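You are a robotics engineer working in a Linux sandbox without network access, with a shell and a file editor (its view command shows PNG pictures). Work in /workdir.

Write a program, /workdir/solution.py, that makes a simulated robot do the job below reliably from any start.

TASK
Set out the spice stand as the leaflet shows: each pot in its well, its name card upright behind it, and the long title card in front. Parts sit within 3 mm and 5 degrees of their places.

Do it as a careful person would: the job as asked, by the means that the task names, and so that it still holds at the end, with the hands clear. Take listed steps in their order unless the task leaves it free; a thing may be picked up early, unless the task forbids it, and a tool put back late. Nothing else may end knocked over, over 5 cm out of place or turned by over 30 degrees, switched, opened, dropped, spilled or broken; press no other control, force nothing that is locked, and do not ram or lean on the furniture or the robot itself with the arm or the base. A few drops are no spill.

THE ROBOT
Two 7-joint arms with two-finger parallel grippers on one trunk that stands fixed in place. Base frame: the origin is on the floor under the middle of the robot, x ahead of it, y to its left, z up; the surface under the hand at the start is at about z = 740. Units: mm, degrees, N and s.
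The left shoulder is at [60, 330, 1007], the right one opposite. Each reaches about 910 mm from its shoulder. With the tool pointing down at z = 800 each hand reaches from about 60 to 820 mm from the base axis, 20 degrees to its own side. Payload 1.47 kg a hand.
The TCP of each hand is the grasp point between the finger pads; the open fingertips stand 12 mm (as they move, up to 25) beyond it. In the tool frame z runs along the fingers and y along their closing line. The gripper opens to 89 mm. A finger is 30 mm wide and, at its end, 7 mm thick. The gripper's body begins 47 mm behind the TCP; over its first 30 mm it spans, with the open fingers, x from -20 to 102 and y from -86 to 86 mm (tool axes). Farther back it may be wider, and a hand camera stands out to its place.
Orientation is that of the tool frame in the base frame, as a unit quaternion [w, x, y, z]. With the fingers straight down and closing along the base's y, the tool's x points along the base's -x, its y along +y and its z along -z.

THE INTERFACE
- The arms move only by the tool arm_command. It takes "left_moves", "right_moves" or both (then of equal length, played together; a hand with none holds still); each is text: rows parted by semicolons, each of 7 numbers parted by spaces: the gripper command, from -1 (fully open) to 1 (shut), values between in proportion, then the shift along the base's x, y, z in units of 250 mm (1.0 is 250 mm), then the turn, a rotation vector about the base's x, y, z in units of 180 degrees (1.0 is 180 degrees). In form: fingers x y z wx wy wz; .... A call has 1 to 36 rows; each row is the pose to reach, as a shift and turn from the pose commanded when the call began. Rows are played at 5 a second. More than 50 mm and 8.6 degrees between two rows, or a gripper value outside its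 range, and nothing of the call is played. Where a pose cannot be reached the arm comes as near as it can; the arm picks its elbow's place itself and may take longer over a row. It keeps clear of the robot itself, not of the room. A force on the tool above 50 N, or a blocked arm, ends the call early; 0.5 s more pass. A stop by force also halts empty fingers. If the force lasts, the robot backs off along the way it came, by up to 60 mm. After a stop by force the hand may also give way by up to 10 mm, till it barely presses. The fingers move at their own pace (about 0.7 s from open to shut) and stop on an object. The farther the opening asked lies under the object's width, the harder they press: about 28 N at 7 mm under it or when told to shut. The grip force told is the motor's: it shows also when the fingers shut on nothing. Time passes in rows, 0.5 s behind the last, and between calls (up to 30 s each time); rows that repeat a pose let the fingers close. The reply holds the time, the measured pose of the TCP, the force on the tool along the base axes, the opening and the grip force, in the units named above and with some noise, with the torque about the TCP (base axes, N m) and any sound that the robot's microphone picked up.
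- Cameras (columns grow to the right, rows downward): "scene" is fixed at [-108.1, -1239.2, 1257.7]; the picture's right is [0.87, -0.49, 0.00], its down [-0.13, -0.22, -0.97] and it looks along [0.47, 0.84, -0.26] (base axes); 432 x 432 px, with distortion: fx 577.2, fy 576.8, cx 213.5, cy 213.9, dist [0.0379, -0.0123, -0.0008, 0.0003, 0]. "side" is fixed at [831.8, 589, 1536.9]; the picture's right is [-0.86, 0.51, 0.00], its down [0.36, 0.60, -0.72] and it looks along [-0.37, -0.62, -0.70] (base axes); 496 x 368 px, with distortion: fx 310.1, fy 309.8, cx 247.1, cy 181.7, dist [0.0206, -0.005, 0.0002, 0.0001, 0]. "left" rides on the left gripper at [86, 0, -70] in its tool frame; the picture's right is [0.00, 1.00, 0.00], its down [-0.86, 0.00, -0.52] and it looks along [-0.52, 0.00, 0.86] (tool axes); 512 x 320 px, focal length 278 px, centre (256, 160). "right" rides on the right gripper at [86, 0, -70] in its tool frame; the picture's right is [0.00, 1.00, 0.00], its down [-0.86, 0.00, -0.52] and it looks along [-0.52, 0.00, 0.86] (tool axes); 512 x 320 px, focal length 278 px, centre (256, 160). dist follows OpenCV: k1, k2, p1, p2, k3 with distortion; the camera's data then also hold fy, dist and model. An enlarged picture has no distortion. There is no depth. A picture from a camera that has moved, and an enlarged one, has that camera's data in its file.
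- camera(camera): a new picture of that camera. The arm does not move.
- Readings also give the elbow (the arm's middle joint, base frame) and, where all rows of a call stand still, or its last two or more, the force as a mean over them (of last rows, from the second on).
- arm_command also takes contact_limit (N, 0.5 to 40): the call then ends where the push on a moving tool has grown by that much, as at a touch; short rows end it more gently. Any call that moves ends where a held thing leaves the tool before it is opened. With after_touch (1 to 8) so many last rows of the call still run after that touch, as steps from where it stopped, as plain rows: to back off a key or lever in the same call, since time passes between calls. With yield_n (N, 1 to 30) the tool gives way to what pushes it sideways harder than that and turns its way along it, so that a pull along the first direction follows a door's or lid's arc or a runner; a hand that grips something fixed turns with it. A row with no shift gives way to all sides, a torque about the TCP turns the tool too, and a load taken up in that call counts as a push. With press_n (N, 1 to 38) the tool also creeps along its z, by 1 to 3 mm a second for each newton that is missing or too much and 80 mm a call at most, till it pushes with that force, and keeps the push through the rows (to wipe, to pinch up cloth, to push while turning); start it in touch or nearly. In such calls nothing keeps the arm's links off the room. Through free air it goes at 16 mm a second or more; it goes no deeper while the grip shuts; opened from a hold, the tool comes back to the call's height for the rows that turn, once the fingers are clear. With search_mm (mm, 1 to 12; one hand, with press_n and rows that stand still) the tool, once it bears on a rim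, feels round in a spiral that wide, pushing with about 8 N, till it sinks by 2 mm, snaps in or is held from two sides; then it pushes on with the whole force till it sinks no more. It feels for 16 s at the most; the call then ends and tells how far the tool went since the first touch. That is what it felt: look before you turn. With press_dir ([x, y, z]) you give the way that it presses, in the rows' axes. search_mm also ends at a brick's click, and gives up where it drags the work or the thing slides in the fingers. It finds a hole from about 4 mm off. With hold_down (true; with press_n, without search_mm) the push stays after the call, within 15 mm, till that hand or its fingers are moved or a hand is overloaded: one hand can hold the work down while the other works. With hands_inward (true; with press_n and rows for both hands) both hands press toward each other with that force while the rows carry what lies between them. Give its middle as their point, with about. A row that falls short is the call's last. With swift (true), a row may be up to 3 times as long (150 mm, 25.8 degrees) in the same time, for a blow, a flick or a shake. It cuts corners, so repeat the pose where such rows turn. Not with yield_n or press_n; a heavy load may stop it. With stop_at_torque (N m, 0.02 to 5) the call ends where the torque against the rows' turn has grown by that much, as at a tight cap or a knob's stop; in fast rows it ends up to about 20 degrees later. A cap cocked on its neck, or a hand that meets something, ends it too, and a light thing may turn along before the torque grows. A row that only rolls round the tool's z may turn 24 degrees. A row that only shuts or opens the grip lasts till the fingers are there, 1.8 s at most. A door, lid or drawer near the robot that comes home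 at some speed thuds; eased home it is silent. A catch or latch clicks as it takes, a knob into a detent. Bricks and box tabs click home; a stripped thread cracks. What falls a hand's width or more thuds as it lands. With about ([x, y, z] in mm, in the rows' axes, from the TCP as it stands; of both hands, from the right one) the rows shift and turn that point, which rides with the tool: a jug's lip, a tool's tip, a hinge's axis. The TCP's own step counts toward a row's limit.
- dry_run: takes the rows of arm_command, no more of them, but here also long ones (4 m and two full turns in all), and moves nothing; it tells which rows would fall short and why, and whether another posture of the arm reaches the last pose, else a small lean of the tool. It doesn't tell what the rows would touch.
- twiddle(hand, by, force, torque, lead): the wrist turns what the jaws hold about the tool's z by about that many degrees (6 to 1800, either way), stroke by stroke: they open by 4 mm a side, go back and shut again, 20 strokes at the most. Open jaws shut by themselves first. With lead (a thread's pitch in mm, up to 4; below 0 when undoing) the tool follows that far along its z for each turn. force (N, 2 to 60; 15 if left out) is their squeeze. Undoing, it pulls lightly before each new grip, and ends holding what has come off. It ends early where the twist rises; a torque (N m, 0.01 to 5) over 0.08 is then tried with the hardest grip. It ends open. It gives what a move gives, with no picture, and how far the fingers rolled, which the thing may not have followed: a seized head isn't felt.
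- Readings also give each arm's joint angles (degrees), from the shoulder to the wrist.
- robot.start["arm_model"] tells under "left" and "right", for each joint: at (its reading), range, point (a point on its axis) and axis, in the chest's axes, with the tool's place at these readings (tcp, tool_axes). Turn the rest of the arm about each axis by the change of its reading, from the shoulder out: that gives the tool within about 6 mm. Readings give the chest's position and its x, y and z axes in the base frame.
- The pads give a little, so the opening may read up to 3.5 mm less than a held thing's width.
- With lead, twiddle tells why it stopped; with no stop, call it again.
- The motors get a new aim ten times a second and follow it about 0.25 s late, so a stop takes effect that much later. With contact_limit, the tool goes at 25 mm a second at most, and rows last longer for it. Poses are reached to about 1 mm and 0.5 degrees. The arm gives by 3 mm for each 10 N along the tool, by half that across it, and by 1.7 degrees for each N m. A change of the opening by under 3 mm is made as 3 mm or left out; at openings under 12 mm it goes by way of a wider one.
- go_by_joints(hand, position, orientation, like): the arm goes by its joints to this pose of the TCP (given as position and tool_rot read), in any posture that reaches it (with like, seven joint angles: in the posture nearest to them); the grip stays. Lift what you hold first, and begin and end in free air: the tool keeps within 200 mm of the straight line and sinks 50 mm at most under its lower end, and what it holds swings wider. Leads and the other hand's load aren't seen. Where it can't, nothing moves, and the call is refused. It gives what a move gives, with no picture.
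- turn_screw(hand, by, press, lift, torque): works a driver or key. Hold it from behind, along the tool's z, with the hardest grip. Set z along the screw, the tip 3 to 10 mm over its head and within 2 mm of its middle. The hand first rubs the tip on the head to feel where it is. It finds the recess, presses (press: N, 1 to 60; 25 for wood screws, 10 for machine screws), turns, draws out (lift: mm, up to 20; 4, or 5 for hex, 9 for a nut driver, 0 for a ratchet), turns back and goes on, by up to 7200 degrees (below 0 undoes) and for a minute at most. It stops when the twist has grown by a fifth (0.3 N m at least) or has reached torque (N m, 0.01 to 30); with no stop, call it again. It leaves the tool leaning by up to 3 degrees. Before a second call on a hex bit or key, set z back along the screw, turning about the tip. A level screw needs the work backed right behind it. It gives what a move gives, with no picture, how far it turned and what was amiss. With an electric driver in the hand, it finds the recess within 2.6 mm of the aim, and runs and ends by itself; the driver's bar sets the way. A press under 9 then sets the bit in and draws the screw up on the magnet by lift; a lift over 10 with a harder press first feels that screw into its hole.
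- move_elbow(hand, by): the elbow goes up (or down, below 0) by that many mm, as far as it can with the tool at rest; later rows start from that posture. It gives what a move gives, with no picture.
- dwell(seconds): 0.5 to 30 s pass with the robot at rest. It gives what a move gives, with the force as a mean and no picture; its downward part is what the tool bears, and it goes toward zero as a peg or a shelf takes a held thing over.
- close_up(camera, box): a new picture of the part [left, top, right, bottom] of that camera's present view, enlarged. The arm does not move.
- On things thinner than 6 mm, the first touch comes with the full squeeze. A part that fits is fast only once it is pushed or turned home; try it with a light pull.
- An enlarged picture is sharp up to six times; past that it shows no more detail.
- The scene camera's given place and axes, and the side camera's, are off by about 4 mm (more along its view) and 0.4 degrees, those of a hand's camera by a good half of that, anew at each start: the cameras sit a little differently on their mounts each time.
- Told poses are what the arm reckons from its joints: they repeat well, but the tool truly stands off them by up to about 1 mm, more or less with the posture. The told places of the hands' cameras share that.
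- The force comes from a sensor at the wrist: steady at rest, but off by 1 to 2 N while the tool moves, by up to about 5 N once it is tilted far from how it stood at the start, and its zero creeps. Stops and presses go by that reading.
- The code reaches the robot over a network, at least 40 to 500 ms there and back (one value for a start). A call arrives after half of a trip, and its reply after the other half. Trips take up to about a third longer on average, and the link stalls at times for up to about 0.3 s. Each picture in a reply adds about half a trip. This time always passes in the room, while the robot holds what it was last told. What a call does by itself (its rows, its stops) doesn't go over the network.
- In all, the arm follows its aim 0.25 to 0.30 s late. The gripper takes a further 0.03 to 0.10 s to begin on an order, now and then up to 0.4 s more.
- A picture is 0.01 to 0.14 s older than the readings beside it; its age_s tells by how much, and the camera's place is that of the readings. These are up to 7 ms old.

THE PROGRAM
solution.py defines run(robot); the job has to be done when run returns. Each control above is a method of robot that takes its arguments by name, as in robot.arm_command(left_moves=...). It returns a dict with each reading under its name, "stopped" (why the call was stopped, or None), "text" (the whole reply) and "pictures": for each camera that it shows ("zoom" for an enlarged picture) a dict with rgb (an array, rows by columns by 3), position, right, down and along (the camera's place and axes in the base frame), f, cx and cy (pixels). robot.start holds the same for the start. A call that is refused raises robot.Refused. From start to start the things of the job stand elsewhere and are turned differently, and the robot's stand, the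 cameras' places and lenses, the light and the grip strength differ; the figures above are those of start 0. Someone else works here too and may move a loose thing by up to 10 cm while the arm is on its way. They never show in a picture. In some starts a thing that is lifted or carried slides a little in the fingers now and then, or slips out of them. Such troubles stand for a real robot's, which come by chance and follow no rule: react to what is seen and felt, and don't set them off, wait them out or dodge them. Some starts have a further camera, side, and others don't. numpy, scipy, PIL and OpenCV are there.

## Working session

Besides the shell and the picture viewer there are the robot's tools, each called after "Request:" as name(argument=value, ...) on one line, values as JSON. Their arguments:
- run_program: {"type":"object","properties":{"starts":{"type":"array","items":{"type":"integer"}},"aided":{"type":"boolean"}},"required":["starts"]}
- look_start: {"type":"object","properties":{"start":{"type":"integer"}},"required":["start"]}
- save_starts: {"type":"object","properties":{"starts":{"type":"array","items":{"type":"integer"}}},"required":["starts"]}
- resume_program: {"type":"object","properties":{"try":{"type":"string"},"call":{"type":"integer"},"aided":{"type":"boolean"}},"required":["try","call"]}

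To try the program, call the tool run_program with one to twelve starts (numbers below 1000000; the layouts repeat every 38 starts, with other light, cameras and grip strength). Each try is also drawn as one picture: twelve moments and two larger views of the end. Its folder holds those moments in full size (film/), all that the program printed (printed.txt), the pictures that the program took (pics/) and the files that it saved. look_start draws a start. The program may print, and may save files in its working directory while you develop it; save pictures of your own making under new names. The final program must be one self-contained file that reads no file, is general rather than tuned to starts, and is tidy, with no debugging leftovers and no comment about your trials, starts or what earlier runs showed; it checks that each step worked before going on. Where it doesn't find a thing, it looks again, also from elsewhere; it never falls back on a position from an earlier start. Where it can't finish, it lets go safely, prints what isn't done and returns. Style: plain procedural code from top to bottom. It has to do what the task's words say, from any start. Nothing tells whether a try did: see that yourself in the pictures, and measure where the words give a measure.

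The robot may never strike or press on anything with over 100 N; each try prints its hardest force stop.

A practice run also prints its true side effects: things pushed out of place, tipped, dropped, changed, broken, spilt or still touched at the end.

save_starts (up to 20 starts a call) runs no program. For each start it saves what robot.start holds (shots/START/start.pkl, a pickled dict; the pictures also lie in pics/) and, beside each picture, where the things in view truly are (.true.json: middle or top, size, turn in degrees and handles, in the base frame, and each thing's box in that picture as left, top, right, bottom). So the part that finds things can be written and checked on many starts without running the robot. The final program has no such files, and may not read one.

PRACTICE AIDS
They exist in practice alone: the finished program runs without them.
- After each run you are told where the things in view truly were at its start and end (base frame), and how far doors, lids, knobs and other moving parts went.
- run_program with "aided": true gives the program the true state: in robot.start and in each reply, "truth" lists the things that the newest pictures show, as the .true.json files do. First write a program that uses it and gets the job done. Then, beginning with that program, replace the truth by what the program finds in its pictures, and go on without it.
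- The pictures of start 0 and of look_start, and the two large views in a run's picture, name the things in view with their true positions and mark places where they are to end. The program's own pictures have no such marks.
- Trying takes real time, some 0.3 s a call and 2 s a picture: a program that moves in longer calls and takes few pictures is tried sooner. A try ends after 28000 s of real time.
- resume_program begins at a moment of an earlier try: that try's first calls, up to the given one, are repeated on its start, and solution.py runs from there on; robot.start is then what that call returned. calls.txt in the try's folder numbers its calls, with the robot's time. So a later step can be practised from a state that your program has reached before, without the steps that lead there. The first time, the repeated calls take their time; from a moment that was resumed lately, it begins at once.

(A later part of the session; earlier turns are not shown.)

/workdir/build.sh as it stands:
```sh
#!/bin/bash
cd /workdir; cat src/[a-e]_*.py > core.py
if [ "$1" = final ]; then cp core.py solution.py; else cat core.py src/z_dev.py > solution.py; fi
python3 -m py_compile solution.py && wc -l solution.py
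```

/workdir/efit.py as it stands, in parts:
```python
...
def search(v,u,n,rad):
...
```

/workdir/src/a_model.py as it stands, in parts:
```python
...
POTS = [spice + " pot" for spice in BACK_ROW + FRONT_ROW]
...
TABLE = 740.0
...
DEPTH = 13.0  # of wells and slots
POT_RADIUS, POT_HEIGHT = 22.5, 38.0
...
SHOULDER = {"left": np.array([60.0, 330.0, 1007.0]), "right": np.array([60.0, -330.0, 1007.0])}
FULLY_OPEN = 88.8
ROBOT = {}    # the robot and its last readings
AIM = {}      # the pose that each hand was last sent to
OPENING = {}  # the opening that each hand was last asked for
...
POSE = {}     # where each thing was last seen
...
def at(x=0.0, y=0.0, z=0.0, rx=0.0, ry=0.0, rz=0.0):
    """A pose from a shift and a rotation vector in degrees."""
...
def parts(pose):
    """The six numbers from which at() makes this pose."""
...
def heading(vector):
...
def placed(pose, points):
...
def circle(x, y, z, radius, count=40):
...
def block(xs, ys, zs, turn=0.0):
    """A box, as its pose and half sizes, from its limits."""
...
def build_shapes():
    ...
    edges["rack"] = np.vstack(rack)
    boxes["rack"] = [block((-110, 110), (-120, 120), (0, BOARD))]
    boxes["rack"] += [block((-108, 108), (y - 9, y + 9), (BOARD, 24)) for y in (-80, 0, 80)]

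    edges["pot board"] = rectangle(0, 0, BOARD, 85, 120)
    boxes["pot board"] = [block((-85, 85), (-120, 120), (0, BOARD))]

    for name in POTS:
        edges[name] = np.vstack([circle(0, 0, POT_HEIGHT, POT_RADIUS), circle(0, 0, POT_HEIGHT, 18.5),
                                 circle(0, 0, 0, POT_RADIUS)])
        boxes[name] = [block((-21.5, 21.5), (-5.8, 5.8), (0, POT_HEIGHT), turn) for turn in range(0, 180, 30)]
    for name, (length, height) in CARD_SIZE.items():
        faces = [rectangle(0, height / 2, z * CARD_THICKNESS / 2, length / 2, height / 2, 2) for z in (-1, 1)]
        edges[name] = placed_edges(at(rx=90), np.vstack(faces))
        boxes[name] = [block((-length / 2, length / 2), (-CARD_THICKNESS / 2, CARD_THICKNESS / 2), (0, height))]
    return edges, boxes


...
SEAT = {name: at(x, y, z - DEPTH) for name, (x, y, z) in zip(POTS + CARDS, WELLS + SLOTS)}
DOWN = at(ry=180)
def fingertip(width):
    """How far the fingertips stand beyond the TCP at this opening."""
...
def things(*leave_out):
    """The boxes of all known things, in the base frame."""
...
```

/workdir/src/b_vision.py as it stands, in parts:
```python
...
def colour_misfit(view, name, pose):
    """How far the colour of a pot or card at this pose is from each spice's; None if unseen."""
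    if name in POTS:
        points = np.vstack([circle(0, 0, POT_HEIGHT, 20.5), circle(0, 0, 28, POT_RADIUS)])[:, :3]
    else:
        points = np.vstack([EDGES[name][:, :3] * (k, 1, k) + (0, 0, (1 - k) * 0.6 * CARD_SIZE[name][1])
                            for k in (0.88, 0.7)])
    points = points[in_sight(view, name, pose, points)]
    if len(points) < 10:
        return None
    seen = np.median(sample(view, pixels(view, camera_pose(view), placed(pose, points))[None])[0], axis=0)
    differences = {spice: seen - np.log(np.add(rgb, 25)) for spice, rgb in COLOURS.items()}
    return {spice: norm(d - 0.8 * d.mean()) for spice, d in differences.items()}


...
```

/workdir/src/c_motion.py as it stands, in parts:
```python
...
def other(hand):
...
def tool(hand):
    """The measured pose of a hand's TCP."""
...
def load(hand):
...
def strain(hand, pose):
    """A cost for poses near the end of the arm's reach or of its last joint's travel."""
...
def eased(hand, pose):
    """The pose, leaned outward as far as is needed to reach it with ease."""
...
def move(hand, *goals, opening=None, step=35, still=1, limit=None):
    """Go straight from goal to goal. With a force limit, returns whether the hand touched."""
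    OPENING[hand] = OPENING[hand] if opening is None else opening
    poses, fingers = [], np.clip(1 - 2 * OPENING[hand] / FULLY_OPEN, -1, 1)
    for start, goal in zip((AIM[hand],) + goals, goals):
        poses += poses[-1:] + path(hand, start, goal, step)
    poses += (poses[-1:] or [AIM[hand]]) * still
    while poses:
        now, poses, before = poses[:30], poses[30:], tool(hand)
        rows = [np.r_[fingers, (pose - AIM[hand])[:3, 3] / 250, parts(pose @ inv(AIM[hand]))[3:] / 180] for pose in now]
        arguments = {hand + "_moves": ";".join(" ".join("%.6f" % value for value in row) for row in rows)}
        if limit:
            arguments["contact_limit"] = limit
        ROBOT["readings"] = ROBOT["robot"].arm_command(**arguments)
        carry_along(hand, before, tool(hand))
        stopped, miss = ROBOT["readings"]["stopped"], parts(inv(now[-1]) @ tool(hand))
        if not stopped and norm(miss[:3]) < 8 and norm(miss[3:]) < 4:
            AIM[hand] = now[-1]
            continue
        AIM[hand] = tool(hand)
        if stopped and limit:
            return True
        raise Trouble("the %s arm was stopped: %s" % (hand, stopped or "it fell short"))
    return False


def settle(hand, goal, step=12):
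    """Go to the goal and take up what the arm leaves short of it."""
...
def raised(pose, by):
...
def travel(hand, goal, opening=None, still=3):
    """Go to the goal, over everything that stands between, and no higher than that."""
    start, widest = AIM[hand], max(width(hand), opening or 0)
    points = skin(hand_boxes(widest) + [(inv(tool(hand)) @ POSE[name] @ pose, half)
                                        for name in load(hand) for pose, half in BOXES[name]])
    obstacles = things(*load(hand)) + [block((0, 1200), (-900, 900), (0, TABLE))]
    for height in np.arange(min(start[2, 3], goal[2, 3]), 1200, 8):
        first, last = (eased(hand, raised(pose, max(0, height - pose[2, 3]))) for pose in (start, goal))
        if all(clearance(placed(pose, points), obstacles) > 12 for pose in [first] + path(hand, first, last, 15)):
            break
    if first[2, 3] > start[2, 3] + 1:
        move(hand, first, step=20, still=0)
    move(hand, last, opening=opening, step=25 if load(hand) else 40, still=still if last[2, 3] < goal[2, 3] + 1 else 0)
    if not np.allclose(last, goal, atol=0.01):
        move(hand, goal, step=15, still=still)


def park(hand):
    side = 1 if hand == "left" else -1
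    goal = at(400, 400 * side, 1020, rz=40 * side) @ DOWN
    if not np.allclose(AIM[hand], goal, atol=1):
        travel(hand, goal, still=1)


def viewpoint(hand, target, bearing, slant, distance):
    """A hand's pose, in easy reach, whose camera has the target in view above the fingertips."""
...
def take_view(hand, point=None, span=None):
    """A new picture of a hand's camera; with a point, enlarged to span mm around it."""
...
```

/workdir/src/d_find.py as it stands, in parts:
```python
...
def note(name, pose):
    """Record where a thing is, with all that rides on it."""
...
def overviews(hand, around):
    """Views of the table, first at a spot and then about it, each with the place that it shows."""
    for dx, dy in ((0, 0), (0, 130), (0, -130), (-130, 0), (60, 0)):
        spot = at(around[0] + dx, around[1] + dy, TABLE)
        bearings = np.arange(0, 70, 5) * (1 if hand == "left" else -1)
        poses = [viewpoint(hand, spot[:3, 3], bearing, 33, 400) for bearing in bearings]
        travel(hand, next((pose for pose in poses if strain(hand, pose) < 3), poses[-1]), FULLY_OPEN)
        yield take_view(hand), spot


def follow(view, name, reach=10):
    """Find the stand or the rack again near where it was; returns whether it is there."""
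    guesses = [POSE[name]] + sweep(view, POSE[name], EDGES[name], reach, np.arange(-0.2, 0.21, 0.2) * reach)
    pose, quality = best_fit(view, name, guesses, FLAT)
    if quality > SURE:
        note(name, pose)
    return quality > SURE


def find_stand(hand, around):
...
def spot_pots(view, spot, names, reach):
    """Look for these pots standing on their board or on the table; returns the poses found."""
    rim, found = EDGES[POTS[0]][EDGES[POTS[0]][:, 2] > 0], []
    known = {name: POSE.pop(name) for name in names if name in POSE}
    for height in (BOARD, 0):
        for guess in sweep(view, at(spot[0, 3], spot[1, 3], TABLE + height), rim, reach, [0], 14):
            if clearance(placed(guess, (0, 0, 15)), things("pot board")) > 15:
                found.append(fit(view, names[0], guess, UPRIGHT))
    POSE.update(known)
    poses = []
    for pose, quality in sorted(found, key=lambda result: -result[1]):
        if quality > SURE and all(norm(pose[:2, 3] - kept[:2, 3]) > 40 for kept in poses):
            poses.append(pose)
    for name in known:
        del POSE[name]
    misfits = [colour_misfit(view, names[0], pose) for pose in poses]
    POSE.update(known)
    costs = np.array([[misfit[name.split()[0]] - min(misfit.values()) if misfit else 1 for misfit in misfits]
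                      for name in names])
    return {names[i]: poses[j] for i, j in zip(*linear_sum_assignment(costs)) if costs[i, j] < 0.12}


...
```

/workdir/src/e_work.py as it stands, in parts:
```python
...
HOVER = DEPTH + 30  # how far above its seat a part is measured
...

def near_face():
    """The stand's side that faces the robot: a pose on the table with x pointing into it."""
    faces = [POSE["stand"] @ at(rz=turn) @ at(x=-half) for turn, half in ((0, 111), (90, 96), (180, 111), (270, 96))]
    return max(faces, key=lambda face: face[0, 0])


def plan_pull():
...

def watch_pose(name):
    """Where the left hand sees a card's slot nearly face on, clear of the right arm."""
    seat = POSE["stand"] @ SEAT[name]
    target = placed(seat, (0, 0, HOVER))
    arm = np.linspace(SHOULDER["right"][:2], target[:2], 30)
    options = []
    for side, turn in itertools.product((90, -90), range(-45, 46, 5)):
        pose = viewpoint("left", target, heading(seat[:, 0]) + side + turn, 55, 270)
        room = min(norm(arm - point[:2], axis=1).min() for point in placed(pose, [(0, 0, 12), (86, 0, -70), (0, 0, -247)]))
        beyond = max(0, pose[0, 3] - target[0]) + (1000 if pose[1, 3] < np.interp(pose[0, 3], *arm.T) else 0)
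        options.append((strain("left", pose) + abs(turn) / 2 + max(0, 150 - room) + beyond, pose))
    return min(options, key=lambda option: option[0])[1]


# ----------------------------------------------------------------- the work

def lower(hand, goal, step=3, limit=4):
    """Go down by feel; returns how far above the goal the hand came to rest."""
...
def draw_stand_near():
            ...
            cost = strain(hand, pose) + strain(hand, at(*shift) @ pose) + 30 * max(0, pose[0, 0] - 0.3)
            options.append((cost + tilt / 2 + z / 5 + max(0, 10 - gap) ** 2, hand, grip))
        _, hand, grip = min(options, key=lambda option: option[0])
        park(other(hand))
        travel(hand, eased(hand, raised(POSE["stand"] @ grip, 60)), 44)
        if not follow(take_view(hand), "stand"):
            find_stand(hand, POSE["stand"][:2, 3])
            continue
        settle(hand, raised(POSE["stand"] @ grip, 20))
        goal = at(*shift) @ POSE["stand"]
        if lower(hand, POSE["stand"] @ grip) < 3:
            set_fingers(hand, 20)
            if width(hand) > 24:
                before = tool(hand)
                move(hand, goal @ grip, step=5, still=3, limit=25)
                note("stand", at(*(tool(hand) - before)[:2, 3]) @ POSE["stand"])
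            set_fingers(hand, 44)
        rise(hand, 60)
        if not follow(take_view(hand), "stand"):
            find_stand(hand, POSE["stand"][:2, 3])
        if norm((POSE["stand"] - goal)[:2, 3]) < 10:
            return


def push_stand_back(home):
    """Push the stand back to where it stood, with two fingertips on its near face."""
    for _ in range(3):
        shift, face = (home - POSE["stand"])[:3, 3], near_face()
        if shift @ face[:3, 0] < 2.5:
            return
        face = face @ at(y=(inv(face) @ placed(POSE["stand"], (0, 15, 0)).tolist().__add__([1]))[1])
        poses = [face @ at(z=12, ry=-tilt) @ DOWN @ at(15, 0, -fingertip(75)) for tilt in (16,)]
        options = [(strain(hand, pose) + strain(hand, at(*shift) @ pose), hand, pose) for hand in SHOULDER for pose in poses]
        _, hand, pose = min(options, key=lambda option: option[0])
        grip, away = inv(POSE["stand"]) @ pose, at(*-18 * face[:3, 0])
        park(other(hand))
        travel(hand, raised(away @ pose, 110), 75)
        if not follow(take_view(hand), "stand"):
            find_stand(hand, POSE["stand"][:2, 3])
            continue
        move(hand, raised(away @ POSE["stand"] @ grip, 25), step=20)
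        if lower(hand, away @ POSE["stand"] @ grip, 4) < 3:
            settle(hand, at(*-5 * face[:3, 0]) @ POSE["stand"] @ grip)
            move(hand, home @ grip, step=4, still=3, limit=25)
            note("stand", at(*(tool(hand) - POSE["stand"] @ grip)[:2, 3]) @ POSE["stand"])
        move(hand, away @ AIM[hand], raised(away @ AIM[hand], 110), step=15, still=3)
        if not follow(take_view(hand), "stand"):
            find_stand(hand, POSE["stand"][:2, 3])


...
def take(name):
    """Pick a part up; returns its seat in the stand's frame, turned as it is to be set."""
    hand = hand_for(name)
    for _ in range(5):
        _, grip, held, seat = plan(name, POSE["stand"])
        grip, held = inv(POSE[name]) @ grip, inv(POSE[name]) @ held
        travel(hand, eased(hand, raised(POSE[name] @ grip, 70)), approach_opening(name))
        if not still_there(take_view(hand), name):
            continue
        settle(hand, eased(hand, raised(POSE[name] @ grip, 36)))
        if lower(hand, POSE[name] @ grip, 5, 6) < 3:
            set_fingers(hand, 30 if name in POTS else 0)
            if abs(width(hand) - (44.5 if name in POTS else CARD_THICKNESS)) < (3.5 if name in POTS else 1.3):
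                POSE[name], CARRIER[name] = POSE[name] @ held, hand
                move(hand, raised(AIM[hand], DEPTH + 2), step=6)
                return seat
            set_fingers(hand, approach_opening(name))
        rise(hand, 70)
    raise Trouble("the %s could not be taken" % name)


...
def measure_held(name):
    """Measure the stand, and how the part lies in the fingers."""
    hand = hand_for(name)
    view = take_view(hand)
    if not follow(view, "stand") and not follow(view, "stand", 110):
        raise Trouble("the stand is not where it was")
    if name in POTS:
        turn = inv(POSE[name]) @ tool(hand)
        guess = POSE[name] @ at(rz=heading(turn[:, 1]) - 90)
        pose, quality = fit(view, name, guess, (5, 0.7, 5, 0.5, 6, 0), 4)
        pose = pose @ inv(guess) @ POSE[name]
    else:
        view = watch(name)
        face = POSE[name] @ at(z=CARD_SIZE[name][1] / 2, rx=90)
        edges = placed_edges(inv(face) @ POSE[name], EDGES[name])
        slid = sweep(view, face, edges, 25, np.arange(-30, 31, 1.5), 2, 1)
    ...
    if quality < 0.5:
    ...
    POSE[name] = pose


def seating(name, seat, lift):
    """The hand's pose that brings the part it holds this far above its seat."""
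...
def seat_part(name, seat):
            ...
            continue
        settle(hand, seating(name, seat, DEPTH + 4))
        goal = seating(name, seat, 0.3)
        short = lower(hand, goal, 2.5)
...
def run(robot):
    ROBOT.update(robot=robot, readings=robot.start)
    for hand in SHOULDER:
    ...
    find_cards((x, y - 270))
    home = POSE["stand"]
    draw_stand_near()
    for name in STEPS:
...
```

```bash
cd /workdir && python3 - <<'E'
import re
def sub(f,a,b,c=1):
    s=open(f).read(); assert a in s,(f,a); open(f,'w').write(s.replace(a,b))
def subdef(f,name,new):
    s=open(f).read(); i=s.index('def %s('%name); m=re.search(r'\n\n\n(?=\S)',s[i:]); j=i+m.start() if m else len(s.rstrip('\n'))
    open(f,'w').write(s[:i]+new.strip('\n')+s[j:] if new else s[:i]+s[j+3:])
open('ed.py','w').write('''import re
def sub(f,a,b):
    s=open(f).read(); assert a in s,(f,a); open(f,'w').write(s.replace(a,b))
def subdef(f,name,new):
    s=open(f).read(); i=s.index('def %s('%name); m=re.search(r'\\n\\n\\n(?=\\S)',s[i:]); j=i+m.start() if m else len(s.rstrip('\\n'))
    open(f,'w').write(s[:i]+new.strip('\\n')+s[j:] if new else s[:i]+s[j+3:])
A,B,C,D,W,Z=['src/'+n+'.py' for n in('a_model','b_vision','c_motion','d_find','e_work','z_dev')]
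''')
from ed import *
sub(A,'''np.vstack([circle(0, 0, POT_HEIGHT, POT_RADIUS), circle(0, 0, POT_HEIGHT, 18.5),
                                 circle(0, 0, 0, POT_RADIUS)])''','''np.vstack([circle(0, 0, POT_HEIGHT - 1, POT_RADIUS), circle(0, 0, POT_HEIGHT, 19.5),
                                 circle(0, 0, 1.7, POT_RADIUS)])''')
sub(D,'EDGES[POTS[0]][:, 2] > 0]','EDGES[POTS[0]][:, 2] > 30]')
sub(B,'circle(0, 0, POT_HEIGHT, 20.5)','circle(0, 0, POT_HEIGHT, 20.7)')
subdef(C,'settle','')
sub(C,'''            AIM[hand] = now[-1]
''','''            AIM[hand] = now[-1]
            if still > 1 and not poses and not limit:  # keeps the tally of aims from drifting off
                AIM[hand] = now[-1] @ at(*0.2 * miss.clip(-1, 1))
''')
sub(C,'''    obstacles = things(*load(hand)) + [block((0, 1200), (-900, 900), (0, TABLE))]
''','''    obstacles = things(*load(hand)) + [block((0, 1200), (-900, 900), (0, TABLE))]
    if np.allclose(start, goal, atol=0.5) and opening in (None, OPENING[hand]):
        return
''')
subdef(C,'park','''
def park(hand):
    side = 1 if hand == "left" else -1
    travel(hand, at(400, 400 * side, 1020, rz=45 * side) @ DOWN, still=1)
''')
sub(C,'''    if not np.allclose(last, goal, atol=0.01):''','''    if not np.allclose(last, goal, atol=0.01):''')
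sub(C,"np.allclose(start, goal, atol=0.5)","norm(parts(inv(start) @ goal)) < 1.5")
sub(D,'poses[-1]), FULLY_OPEN)','poses[-1]),\n               None if load(hand) else FULLY_OPEN)')
sub(D,'''def follow(view, name, reach=10):''','''def follow(view, name):''')
sub(D,'reach, np.arange(-0.2, 0.21, 0.2) * reach)','10, (-2, 0, 2))')
subdef(W,'near_face','''
def near_face():
    """The stand's side that faces the robot: a pose on it, with x pointing at the stand's weight."""
    faces = [POSE["stand"] @ at(y=15, rz=turn) @ at(x=-depth) for turn, depth in ((0, 111), (90, 111), (180, 111), (270, 81))]
    return max(faces, key=lambda face: face[0, 0])
''')
subdef(W,'watch_pose','''
def watch_pose(name):
    """Where the left hand sees a card's slot nearly face on, clear of the right arm."""
    seat = POSE["stand"] @ SEAT[name]
    target = placed(seat, (0, 0, HOVER))
    arm = np.linspace(SHOULDER["right"][:2], target[:2], 40)
    options = []
    for side, turn in itertools.product((90, -90), range(-45, 46, 5)):
        bearing = heading(seat[:, 0]) + side + turn
        if not -115 < (bearing + 180) % 360 - 180 < 0:
            continue
        pose = viewpoint("left", target, bearing, 56, 310)
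        room = norm(arm - placed(pose, (0, 0, -247))[:2], axis=1).min()
        options.append((strain("left", pose) + abs(turn) / 2 + max(0, 200 - room) / 2, pose))
    return min(options, key=lambda option: option[0])[1]
''')
sub(W,'''        settle(hand, raised(POSE["stand"] @ grip, 20))
''','')
sub(W,'''                note("stand", at(*(tool(hand) - before)[:2, 3]) @ POSE["stand"])
''','''                note("stand", at(*(tool(hand) - before)[:2, 3]) @ POSE["stand"])
                ROBOT["drawn"] = ROBOT["drawn"] + (tool(hand) - before)[:2, 3]
''')
subdef(W,'push_stand_back','''
def push_stand_back():
    """Push the stand back by as much as it was drawn, with two fingertips on its near face."""
    for _ in range(3):
        shift, face = at(*-ROBOT["drawn"]), near_face()
        if shift[:3, 3] @ face[:3, 0] < 3:
            return
        pose = face @ at(z=12, ry=-16) @ DOWN @ at(15, 0, -fingertip(75))
        hand = min(SHOULDER, key=lambda hand: strain(hand, pose) + strain(hand, shift @ pose))
        grip, away = inv(POSE["stand"]) @ pose, at(*-18 * face[:3, 0])
        park(other(hand))
        travel(hand, raised(away @ pose, 110), 75)
        if not follow(take_view(hand), "stand"):
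            find_stand(hand, POSE["stand"][:2, 3])
            continue
        before = POSE["stand"]
        move(hand, raised(away @ before @ grip, 50), step=20, still=0)
        if lower(hand, away @ before @ grip, 5) < 3:
            move(hand, before @ grip, shift @ before @ grip, step=4, still=3, limit=25)
            note("stand", at(*(tool(hand) - before @ grip)[:2, 3]) @ before)
        move(hand, away @ AIM[hand], raised(away @ AIM[hand], 110), step=15, still=3)
        if not follow(take_view(hand), "stand"):
            find_stand(hand, POSE["stand"][:2, 3])
        ROBOT["drawn"] = ROBOT["drawn"] + (POSE["stand"] - before)[:2, 3]
''')
sub(W,'''        settle(hand, eased(hand, raised(POSE[name] @ grip, 36)))
''','''        move(hand, eased(hand, raised(POSE[name] @ grip, 40)), step=15, still=0)
''')
sub(W,'''    if not follow(view, "stand") and not follow(view, "stand", 110):''','''    if not follow(view, "stand"):''')
sub(W,'''        settle(hand, seating(name, seat, DEPTH + 4))
''','''        move(hand, seating(name, seat, DEPTH + 6), step=8)
''')
sub(W,'''    home = POSE["stand"]
''','')
sub(W,'push_stand_back(home)','push_stand_back()')
sub(W,'readings=robot.start)','readings=robot.start, drawn=np.zeros(2))')
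E
./build.sh
```

```text
1018 solution.py
```

Request:
run_program(starts=[0,1])

```text
start 0: the program ran to its end; ended at 476 s after 278 calls; force stops 0; side effects: none; picture: runs/013_start0/film.png
truly, at the start (base frame, mm): spice stand middle [627.0, 5.0, 768.0], turned -86.0 degrees; paprika pot middle [646.0, 225.0, 771.0], turned -83.0 degrees; paprika name card middle [704.0, -343.0, 785.0], turned -94.0 degrees; turmeric pot middle [556.0, 296.0, 771.0], turned -83.0 degrees; turmeric name card middle [713.0, -199.0, 785.0], turned -94.0 degrees; oregano pot middle [725.0, 235.0, 771.0], turned -83.0 degrees; oregano name card middle [633.0, -194.0, 785.0], turned -94.0 degrees; salt pot middle [619.0, 306.0, 771.0], turned -83.0 degrees; salt name card middle [624.0, -338.0, 785.0], turned -94.0 degrees; pepper pot middle [566.0, 215.0, 771.0], turned -83.0 degrees; pepper name card middle [708.0, -271.0, 785.0], turned -94.0 degrees; sumac pot middle [715.0, 316.0, 771.0], turned -83.0 degrees; sumac name card middle [629.0, -266.0, 785.0], turned -94.0 degrees; long title card middle [549.0, -261.0, 771.0], turned -94.0 degrees; grey pot board middle [641.0, 265.0, 746.0], turned -83.0 degrees; blue lead middle [556.0, -660.0, 743.0]
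truly, at the end (base frame, mm): spice stand middle [622.0, 6.0, 768.0], turned -87.0 degrees; paprika pot middle [574.0, 77.0, 776.0], turned -98.0 degrees; paprika name card middle [614.0, 78.0, 790.0], turned -87.0 degrees; turmeric pot middle [578.0, 3.0, 776.0], turned -110.0 degrees; turmeric name card middle [618.0, 5.0, 790.0], turned -87.0 degrees; oregano pot middle [582.0, -70.0, 776.0], turned -110.0 degrees; oregano name card middle [623.0, -68.0, 790.0], turned -87.0 degrees; salt pot middle [659.0, 81.0, 802.0], turned -88.0 degrees; salt name card middle [699.0, 83.0, 816.0], turned -87.0 degrees; pepper pot middle [663.0, 8.0, 802.0], turned -90.0 degrees; pepper name card middle [703.0, 11.0, 816.0], turned -87.0 degrees; sumac pot middle [667.0, -66.0, 802.0], turned -131.0 degrees; sumac name card middle [707.0, -63.0, 816.0], turned -87.0 degrees; long title card middle [537.0, 0.0, 765.0], turned -87.0 degrees; red lead middle [556.0, -510.0, 743.0]; grey card board middle [628.0, -266.0, 752.0], turned -94.0 degrees
real 236 s; clock  475.8 views 62 sits 13 / 13 |  475.8   mv l [ 399.  400. 1020.] e [ 0.3  0.6 -0.1] 0.1 sl 273 roll 33 w 74.9 F [0. 0. 0.] elb 1247

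start 1: the program ran to its end; ended at 324 s after 163 calls; force stops 0; side effects: mp pot paprika is still touched; picture: runs/013_start1/film.png
truly, at the start (base frame, mm): spice stand middle [682.0, 75.0, 768.0], turned -91.0 degrees; paprika pot middle [698.0, 262.0, 771.0], turned -89.0 degrees; paprika name card middle [770.0, -283.0, 785.0], turned -86.0 degrees; turmeric pot middle [616.0, 342.0, 771.0], turned -89.0 degrees; turmeric name card middle [761.0, -140.0, 785.0], turned -86.0 degrees; oregano pot middle [781.0, 257.0, 771.0], turned -99.0 degrees; oregano name card middle [681.0, -145.0, 785.0], turned -86.0 degrees; salt pot middle [696.0, 344.0, 771.0], turned -89.0 degrees; salt name card middle [690.0, -289.0, 785.0], turned -86.0 degrees; pepper pot middle [618.0, 261.0, 771.0], turned -89.0 degrees; pepper name card middle [766.0, -212.0, 785.0], turned -86.0 degrees; sumac pot middle [776.0, 345.0, 771.0], turned -89.0 degrees; sumac name card middle [686.0, -217.0, 785.0], turned -86.0 degrees; long title card middle [606.0, -222.0, 771.0], turned -86.0 degrees; blue lead middle [606.0, -610.0, 743.0]; red lead middle [606.0, -460.0, 743.0]
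truly, at the end (base frame, mm): spice stand middle [582.0, 73.0, 768.0], turned -91.0 degrees; paprika pot middle [540.0, 147.0, 826.0], turned -78.0 degrees; paprika name card middle [770.0, -283.0, 785.0], turned -86.0 degrees; turmeric pot middle [616.0, 342.0, 771.0], turned -89.0 degrees; turmeric name card middle [761.0, -140.0, 785.0], turned -86.0 degrees; oregano pot middle [781.0, 257.0, 771.0], turned -99.0 degrees; oregano name card middle [681.0, -145.0, 785.0], turned -86.0 degrees; salt pot middle [626.0, 146.0, 802.0], turned -110.0 degrees; salt name card middle [664.0, 146.0, 816.0], turned -91.0 degrees; pepper pot middle [623.0, 71.0, 802.0], turned -101.0 degrees; pepper name card middle [662.0, 71.0, 816.0], turned -91.0 degrees; sumac pot middle [621.0, -2.0, 802.0], turned -100.0 degrees; sumac name card middle [661.0, -3.0, 816.0], turned -91.0 degrees; long title card middle [606.0, -222.0, 771.0], turned -86.0 degrees; grey pot board middle [697.0, 303.0, 746.0], turned -89.0 degrees; red lead middle [606.0, -460.0, 743.0]
real 156 s; clock  323.4 views 38 sits 6 / 7 | <run_path>.Trouble: the paprika pot is not seen in the fingers
```

View /workdir/runs/013_start0/film.png

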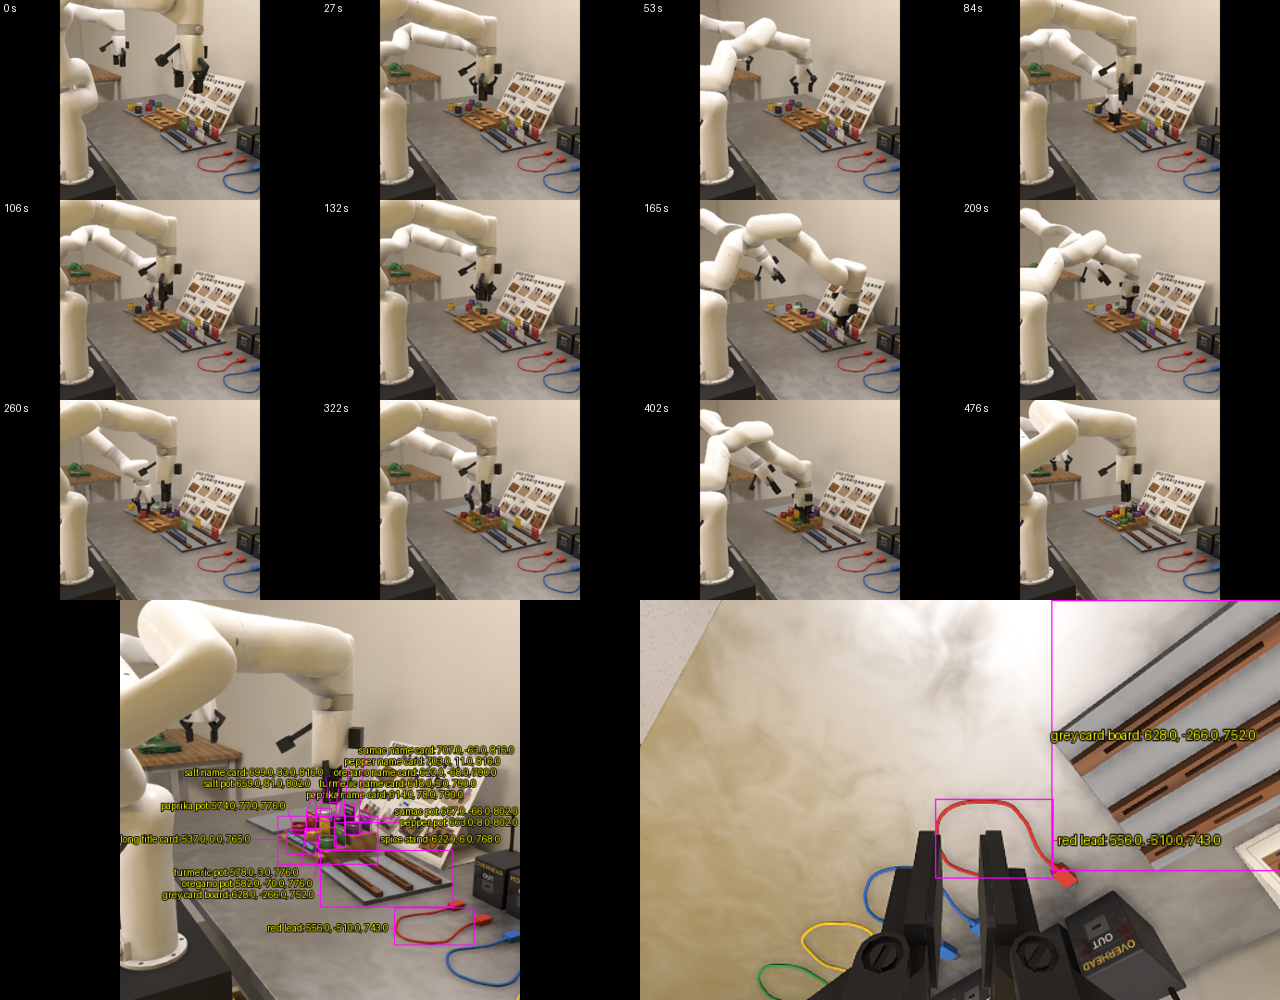

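```bash
cd /workdir && grep -E "PULL|HELD|SITS|lower|MOUNT|POTS" runs/013_start0/log.txt | cut -c1-110; sed -n '/PULL/,/PART/p' runs/013_start0/log.txt | cut -c1-140 | head -14; tail -22 runs/013_start0/log.txt | cut -c1-140; echo; grep -E "PULL|HELD|SITS|lower|MOUNT|POTS" runs/013_start1/log.txt | cut -c1-110;  sed -n '/PART paprika pot/,/Traceback/p' runs/013_start1/log.txt | cut -c1-140
```

```text
  26.7 MOUNT left [ 0.73  0.8   0.12 -0.06  0.   -0.07]
  35.5 POTS missing [] {'salt': [618.0, 306.0, 752.0], 'pepp': [565.0, 214.0, 752.0], 'suma': [714.0, 316.0, 7
  53.3 MOUNT right [-0.16  1.98  1.61  0.07  0.01 -0.03]
  62.3 PULL [-44.9   -3.02   0.  ]
  77.3   lower short 0.3
  93.1   lower short -0.2
 100.3 HELD salt pot [ 0.42  0.33 -0.19 -0.12 -0.03  0.  ]
 104.4   lower short -0.5
 108.7 SITS salt pot True [  0.2   0.2  -0.2  -0.1  -0.1 130. ]
 115.2   lower short -0.2
 123.3 HELD pepper pot [ 0.33  0.49 -0.08  0.12  0.07  0.  ]
 127.5   lower short 0.1
 131.8 SITS pepper pot True [  0.4   0.   -0.2  -0.2  -0.5 130. ]
 139.3   lower short 0.4
 149.1 HELD sumac pot [-0.4   0.54  0.05  0.05  0.08  0.  ]
 153.4   lower short -0.3
 157.7 SITS sumac pot True [  0.6  -0.1  -0.2  -0.3  -0.1 110. ]
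 167.7   lower short -0.1
 177.3 HELD salt card [ 0.46 -0.    0.41  0.   -0.95 -0.  ]
 182.0   lower short 0.4
 186.3 SITS salt card True [-0.2 -0.   0.3  0.8  0.4  0. ]
 195.6   lower short -0.3
 204.1 HELD pepper card [-0.32  0.   -4.52  0.    0.73 -0.  ]
 208.6   lower short 0.2
 212.8 SITS pepper card True [-0.4 -0.  -0.4 -0.1  0.  -0.1]
 221.5   lower short -0.1
 229.4 HELD sumac card [ 0.37 -0.    0.23  0.   -0.1  -0.  ]
 234.0   lower short 0.4
 238.3 SITS sumac card True [ 0.4 -0.  -0.3  0.  -0.  -0.1]
 250.6   lower short -0.2
 258.5 HELD paprika pot [ 0.12 -0.09 -0.21  0.02 -0.11 -0.  ]
 262.6   lower short -0.2
 266.9 SITS paprika pot True [ -0.1  -0.5  -0.3   0.4   0.  130. ]
 274.1   lower short -0.1
 283.1 HELD turmeric pot [ 0.   -0.34  0.3   0.06 -0.03  0.  ]
 287.4   lower short 0.1
 291.7 SITS turmeric pot True [  0.1   0.4  -0.5   0.1  -0.2 120. ]
 302.5   lower short 0.0
 313.0 HELD oregano pot [ 0.15  0.19 -0.11 -0.02 -0.12 -0.  ]
 317.1   lower short -0.1
 321.6 SITS oregano pot True [  0.3   0.2  -0.5   0.3  -0.1 120. ]
 333.1   lower short -0.2
 343.7 HELD paprika card [ 0.63  0.   -0.15  0.    0.11 -0.  ]
 348.1   lower short -0.2
 352.4 SITS paprika card True [ 0.1  0.1  0.1 -3.4 -0.3  0. ]
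 361.5   lower short 0.0
 370.8 HELD turmeric card [ 0.56  0.   -0.12  0.   -0.08 -0.  ]
 375.2   lower short -0.0
 379.5 SITS turmeric card True [ 0.   0.  -0.7 -0.1  0.   0. ]
 388.2   lower short -0.3
 395.8 HELD oregano card [ 0.42  0.   -0.24 -0.   -0.1   0.  ]
 400.2   lower short -0.1
 404.5 SITS oregano card True [ 0.3 -0.   0.5  1.5  0.2 -0. ]
 413.9   lower short 0.1
 422.1 HELD title card [-0.07  0.01 -4.2   0.   -0.19  0.  ]
 426.6   lower short -0.2
 430.9 SITS title card True [ 0.4  0.1 -0.1  1.1 -0.1  0.1]
 440.5   lower short -0.1
 454.3   lower short 0.1
 466.4   lower short 0.1
  62.3 PULL [-44.9   -3.02   0.  ]
  68.3   mv r [ 400. -400. 1020.] e [ 0.2 -0.2  0.2] 0.3 sl 273 roll 326 w 88.7 F [0. 0. 0.] elb 1281  
  72.2   mv l [586. -35. 844.] e [-0.1  0.1  0.1] 0.4 sl 78 roll 38 w 44.5 F [ 0. -0. -0.] elb 1188  
  72.2   fit v9 stand [626.2   4.6 740.    0.    0.  -86.3] q 0.94
  77.3   mv l [586. -35. 785.] e [ 0.2 -0.3 -0.3] 0.1 sl 83 roll 38 w 44.5 F [ 0. -0. -0.] elb 1168  
  77.3   lower short 0.3
  78.7   mv l [586. -35. 785.] e [0. 0. 0.] 0.0 sl 83 roll 38 w 37.3 F [ 2.  2. -0.] elb 1167  
  81.9   mv l [543. -37. 785.] e [-2.7  0.9 -0.5] 0.5 sl 118 roll 40 w 37.3 F [5. 1. 1.] elb 1194  
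  83.7   mv l [543. -37. 785.] e [0. 0. 0.] 0.0 sl 118 roll 40 w 43.9 F [ 0. -0. -0.] elb 1194  
  85.6   mv l [540. -38. 844.] e [ 0.7 -0.1  0.4] 0.1 sl 113 roll 41 w 43.9 F [ 0. -0. -0.] elb 1217  
  85.6   fit v10 stand [583.5   2.1 740.    0.    0.  -86.6] q 0.94
  85.6 PART salt pot
 440.5   mv l [450.  -6. 765.] e [ 0.4 -0.1 -0. ] 0.3 sl 254 roll 51 w 74.9 F [ 0. -0.  0.] elb 1245  
 440.5   lower short -0.1
 445.0   mv l [508.  -4. 763.] e [ 3.7 -1.3  0.3] 0.6 sl 212 roll 45 w 74.9 F [-6. -1. -0.] elb 1226  
 448.4   mv l [493.  -3. 874.] e [0.1 0.7 0.5] 0.3 sl 216 roll 44 w 74.9 F [ 0. -0.  0.] elb 1273  
 448.4   fit v58 stand [621.5   5.2 740.    0.    0.  -86.8] q 0.83
 450.0   mv l [489.  -3. 874.] e [-0.1 -0.6  0.8] 0.3 sl 220 roll 44 w 74.9 F [ 0. -0.  0.] elb 1274  
 450.0   fit v59 stand [621.7   5.5 740.    0.    0.  -86.8] q 0.87
 451.4   mv l [488.  -2. 814.] e [0.6 0.4 0.1] 0.2 sl 229 roll 46 w 74.9 F [-0.  0.  0.] elb 1255  
 454.3   mv l [488.  -2. 765.] e [ 0.5  0.3 -0.2] 0.1 sl 231 roll 47 w 74.9 F [ 0. -0.  0.] elb 1235  
 454.3   lower short 0.1
 457.1   mv l [508.  -2. 764.] e [ 4.   0.1 -0.2] 0.3 sl 215 roll 45 w 75.2 F [-6.  1.  1.] elb 1227  
 460.5   mv l [493.  -3. 875.] e [ 0.3  0.1 -0.3] 0.1 sl 217 roll 44 w 74.9 F [ 0. -0.  0.] elb 1273  
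 460.5   fit v60 stand [621.4   5.2 740.    0.    0.  -86.8] q 0.88
 462.0   mv l [488.  -2. 875.] e [ 0.3 -0.1  0. ] 0.1 sl 221 roll 44 w 74.9 F [ 0. -0.  0.] elb 1274  
 462.0   fit v61 stand [621.7   5.5 740.    0.    0.  -86.8] q 0.88
 463.4   mv l [489.  -1. 814.] e [-0.4  0.8  0.3] 0.1 sl 229 roll 46 w 74.9 F [ 0. -0.  0.] elb 1255  
 466.4   mv l [488.  -2. 765.] e [ 0.3 -0.6 -0.2] 0.1 sl 230 roll 47 w 74.9 F [0. 0. 0.] elb 1234  
 466.4   lower short 0.1
 469.1   mv l [508.  -2. 764.] e [ 4.2 -0.1 -0.4] 0.4 sl 214 roll 45 w 75.2 F [-8.  2.  2.] elb 1227  
 472.5   mv l [494.  -2. 875.] e [0.  0.3 0.1] 0.1 sl 217 roll 44 w 74.9 F [ 0. -0.  0.] elb 1272  
 472.5   fit v62 stand [621.6   5.4 740.    0.    0.  -86.8] q 0.88
 475.8   mv l [ 399.  400. 1020.] e [ 0.3  0.6 -0.1] 0.1 sl 273 roll 33 w 74.9 F [0. 0. 0.] elb 1247  

  35.4 MOUNT left [ 2.47 -1.58  1.27 -0.02 -0.    0.13]
  44.5 POTS missing [] {'salt': [697.0, 344.0, 752.0], 'pepp': [623.0, 262.0, 740.0], 'suma': [788.0, 350.0, 7
  64.0 MOUNT right [ 0.43 -2.06  3.39 -0.08 -0.13 -0.04]
  73.4 PULL [-105.      0.79    0.  ]
  86.6   lower short 0.5
 109.7   lower short 0.1
 116.9 HELD salt pot [ 0.04 -0.29  0.08 -0.03  0.38 -0.  ]
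 121.8   lower short -0.3
 126.6 SITS salt pot True [ -0.4   0.2  -0.2  -0.5   0.4 140. ]
 132.8 POTS missing [] {'salt': [626.0, 146.0, 783.0], 'pepp': [618.0, 261.0, 752.0], 'suma': [776.0, 346.0, 7
 141.1   lower short 0.1
 150.0 HELD pepper pot [ 0.71 -0.29 -0.12  0.24  0.42 -0.  ]
 154.7   lower short -0.0
 159.5 SITS pepper pot True [  0.3   0.1  -1.3  -0.1   0.1 140. ]
 167.8   lower short 0.3
 178.7 HELD sumac pot [ 0.02 -0.    0.13  0.19  0.55  0.  ]
 183.6   lower short -0.2
 188.4 SITS sumac pot True [ -0.2  -0.2  -0.6  -0.4  -0.2 130. ]
 200.0   lower short -0.2
 210.6 HELD salt card [ 0.19 -0.   -0.84  0.   -0.29  0.  ]
 215.7   lower short -0.4
 220.5 SITS salt card True [-0.7 -0.   1.7  1.1  0.1  0. ]
 230.5   lower short 0.1
 240.1 HELD pepper card [-0.03  0.01  0.76 -0.   -0.23  0.  ]
 245.4   lower short 0.1
 250.3 SITS pepper card True [ 0.5  0.1 -1.1 -2.5 -0.1  0.1]
 260.4   lower short 0.1
 269.2 HELD sumac card [-0.05  0.   -0.11  0.   -0.01 -0.  ]
 274.3   lower short -0.4
 279.1 SITS sumac card True [ 0.5  0.   0.3 -0.9  0.1 -0. ]
 291.6   lower short 0.1
 301.2 HELD paprika pot [-0.12 -0.09 -2.36 -0.03  3.46 -0.  ]
 305.8   lower short 0.3
 310.6 SITS paprika pot False [ -0.   0.   0.   0.   0. 140.]
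 317.7   lower short 0.0
    b = POSE[name]; r = _mh(name, *a); print(_clock(), "HELD", name, parts(inv(b) @ POSE[name])); return r
 279.1 PART paprika pot
 283.2   mv r [ 400. -399. 1020.] e [0.6 0.6 0.5] 0.4 sl 273 roll 326 w 12.8 F [ 0.  0. -0.] elb 1245  
 287.5   mv l [708. 264. 851.] e [0.4 0.4 0.6] 0.5 sl 81 roll 46 w 60.4 F [-0. -0. -0.] elb 1190  
 287.5   fit v34 paprika pot d [-2.1  1.3  0.   0.   0.   0. ] q 0.78
 288.9   mv l [706. 265. 822.] e [-0.3 -0.2 -0.5] 0.2 sl 86 roll 47 w 60.4 F [ 0. -0. -0.] elb 1182  
 291.6   mv l [706. 266. 782.] e [-0.5  0.2 -0.1] 0.3 sl 89 roll 47 w 60.4 F [ 0. -0.  0.] elb 1168  
 291.6   lower short 0.1
 293.4   mv l [706. 266. 782.] e [0. 0. 0.] 0.0 sl 89 roll 47 w 44.9 F [0. 0. 0.] elb 1168  
 294.9   mv l [706. 266. 797.] e [-0.2  0.3  0.3] 0.3 sl 88 roll 47 w 44.9 F [ 0. -0. -1.] elb 1174  
 296.7   mv l [706. 266. 877.] e [0.1 0.7 0.4] 0.3 sl 79 roll 46 w 44.9 F [ 0.  0. -1.] elb 1200  
 299.2   mv l [539. 148. 877.] e [-0.2  0.4 -0.1] 0.2 sl 204 roll 71 w 44.9 F [ 0.  0. -1.] elb 1278  
 301.2   mv l [538. 148. 843.] e [-0.2  0.5 -0.5] 0.2 sl 212 roll 71 w 44.9 F [ 0. -0. -0.] elb 1269  
 301.2   fit v35 stand [582.5  72.6 740.   -0.   -0.  -91.3] q 0.92
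 301.2   fit v35 paprika pot d [-0.1 -0.1 -2.4 -0.   3.5 -0. ] q 0.52
 301.2 HELD paprika pot [-0.12 -0.09 -2.36 -0.03  3.46 -0.  ]
 303.1   mv l [538. 145. 820.] e [0.5 0.5 0.1] 0.2 sl 219 roll 73 w 44.9 F [ 0. -0. -1.] elb 1263  
 305.8   mv l [539. 145. 802.] e [-0.1 -0.4 -0.3] 0.2 sl 220 roll 73 w 44.9 F [-0. -1. -0.] elb 1256  
 305.8   lower short 0.3
 307.4   mv l [539. 145. 802.] e [0. 0. 0.] 0.0 sl 220 roll 73 w 58.8 F [ 0. -0. -0.] elb 1256  
 308.7   mv l [539. 145. 830.] e [ 0.5 -0.3 -0.3] 0.2 sl 217 roll 73 w 58.8 F [ 0.  0. -0.] elb 1266  
 310.6   mv l [539. 146. 870.] e [-0.6 -0.1 -0.2] 0.2 sl 209 roll 72 w 58.8 F [-0. -0.  0.] elb 1277  
 310.6   fit v36 stand [582.7  72.7 740.   -0.   -0.  -91.2] q 0.91
 310.6   fit v36 paprika pot d [-0.3  0.3  4.2  0.1 -3.1  0. ] q 0.31
 310.6 SITS paprika pot False [ -0.   0.   0.   0.   0. 140.]
 313.2   mv l [540. 147. 869.] e [-0.   0.1 -0.2] 0.3 sl 205 roll 70 w 58.8 F [0. 0. 0.] elb 1276  
 313.2   fit v37 stand [582.6  72.6 740.   -0.   -0.  -91.2] q 0.90
 314.9   mv l [541. 147. 838.] e [-0.2  0.1  0.8] 0.2 sl 211 roll 71 w 58.8 F [ 0. -0. -0.] elb 1266  
 317.7   mv l [540. 146. 799.] e [ 0.2 -0.1 -0.1] 0.2 sl 216 roll 71 w 58.8 F [ 0. -0. -0.] elb 1254  
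 317.7   lower short 0.0
 319.2   mv l [540. 146. 799.] e [0. 0. 0.] 0.0 sl 216 roll 71 w 44.9 F [-0.  0.  0.] elb 1254  
 320.8   mv l [541. 147. 814.] e [-0.2 -0.2  0.2] 0.2 sl 215 roll 71 w 44.9 F [ 0.  0. -1.] elb 1260  
 321.9   mv l [541. 147. 830.] e [-0.2 -0.4 -0. ] 0.1 sl 212 roll 71 w 44.9 F [ 0. -0. -0.] elb 1264  
 323.4   mv l [540. 147. 842.] e [0.3 0.4 0.4] 0.2 sl 211 roll 71 w 44.9 F [ 0. -0. -1.] elb 1269  
 323.4   fit v38 stand [582.5  72.7 740.   -0.   -0.  -91.3] q 0.92
 323.4   fit v38 paprika pot d [-0.9  1.   0.5 -0.5  0.4  0. ] q 0.07
Traceback (most recent call last):
```

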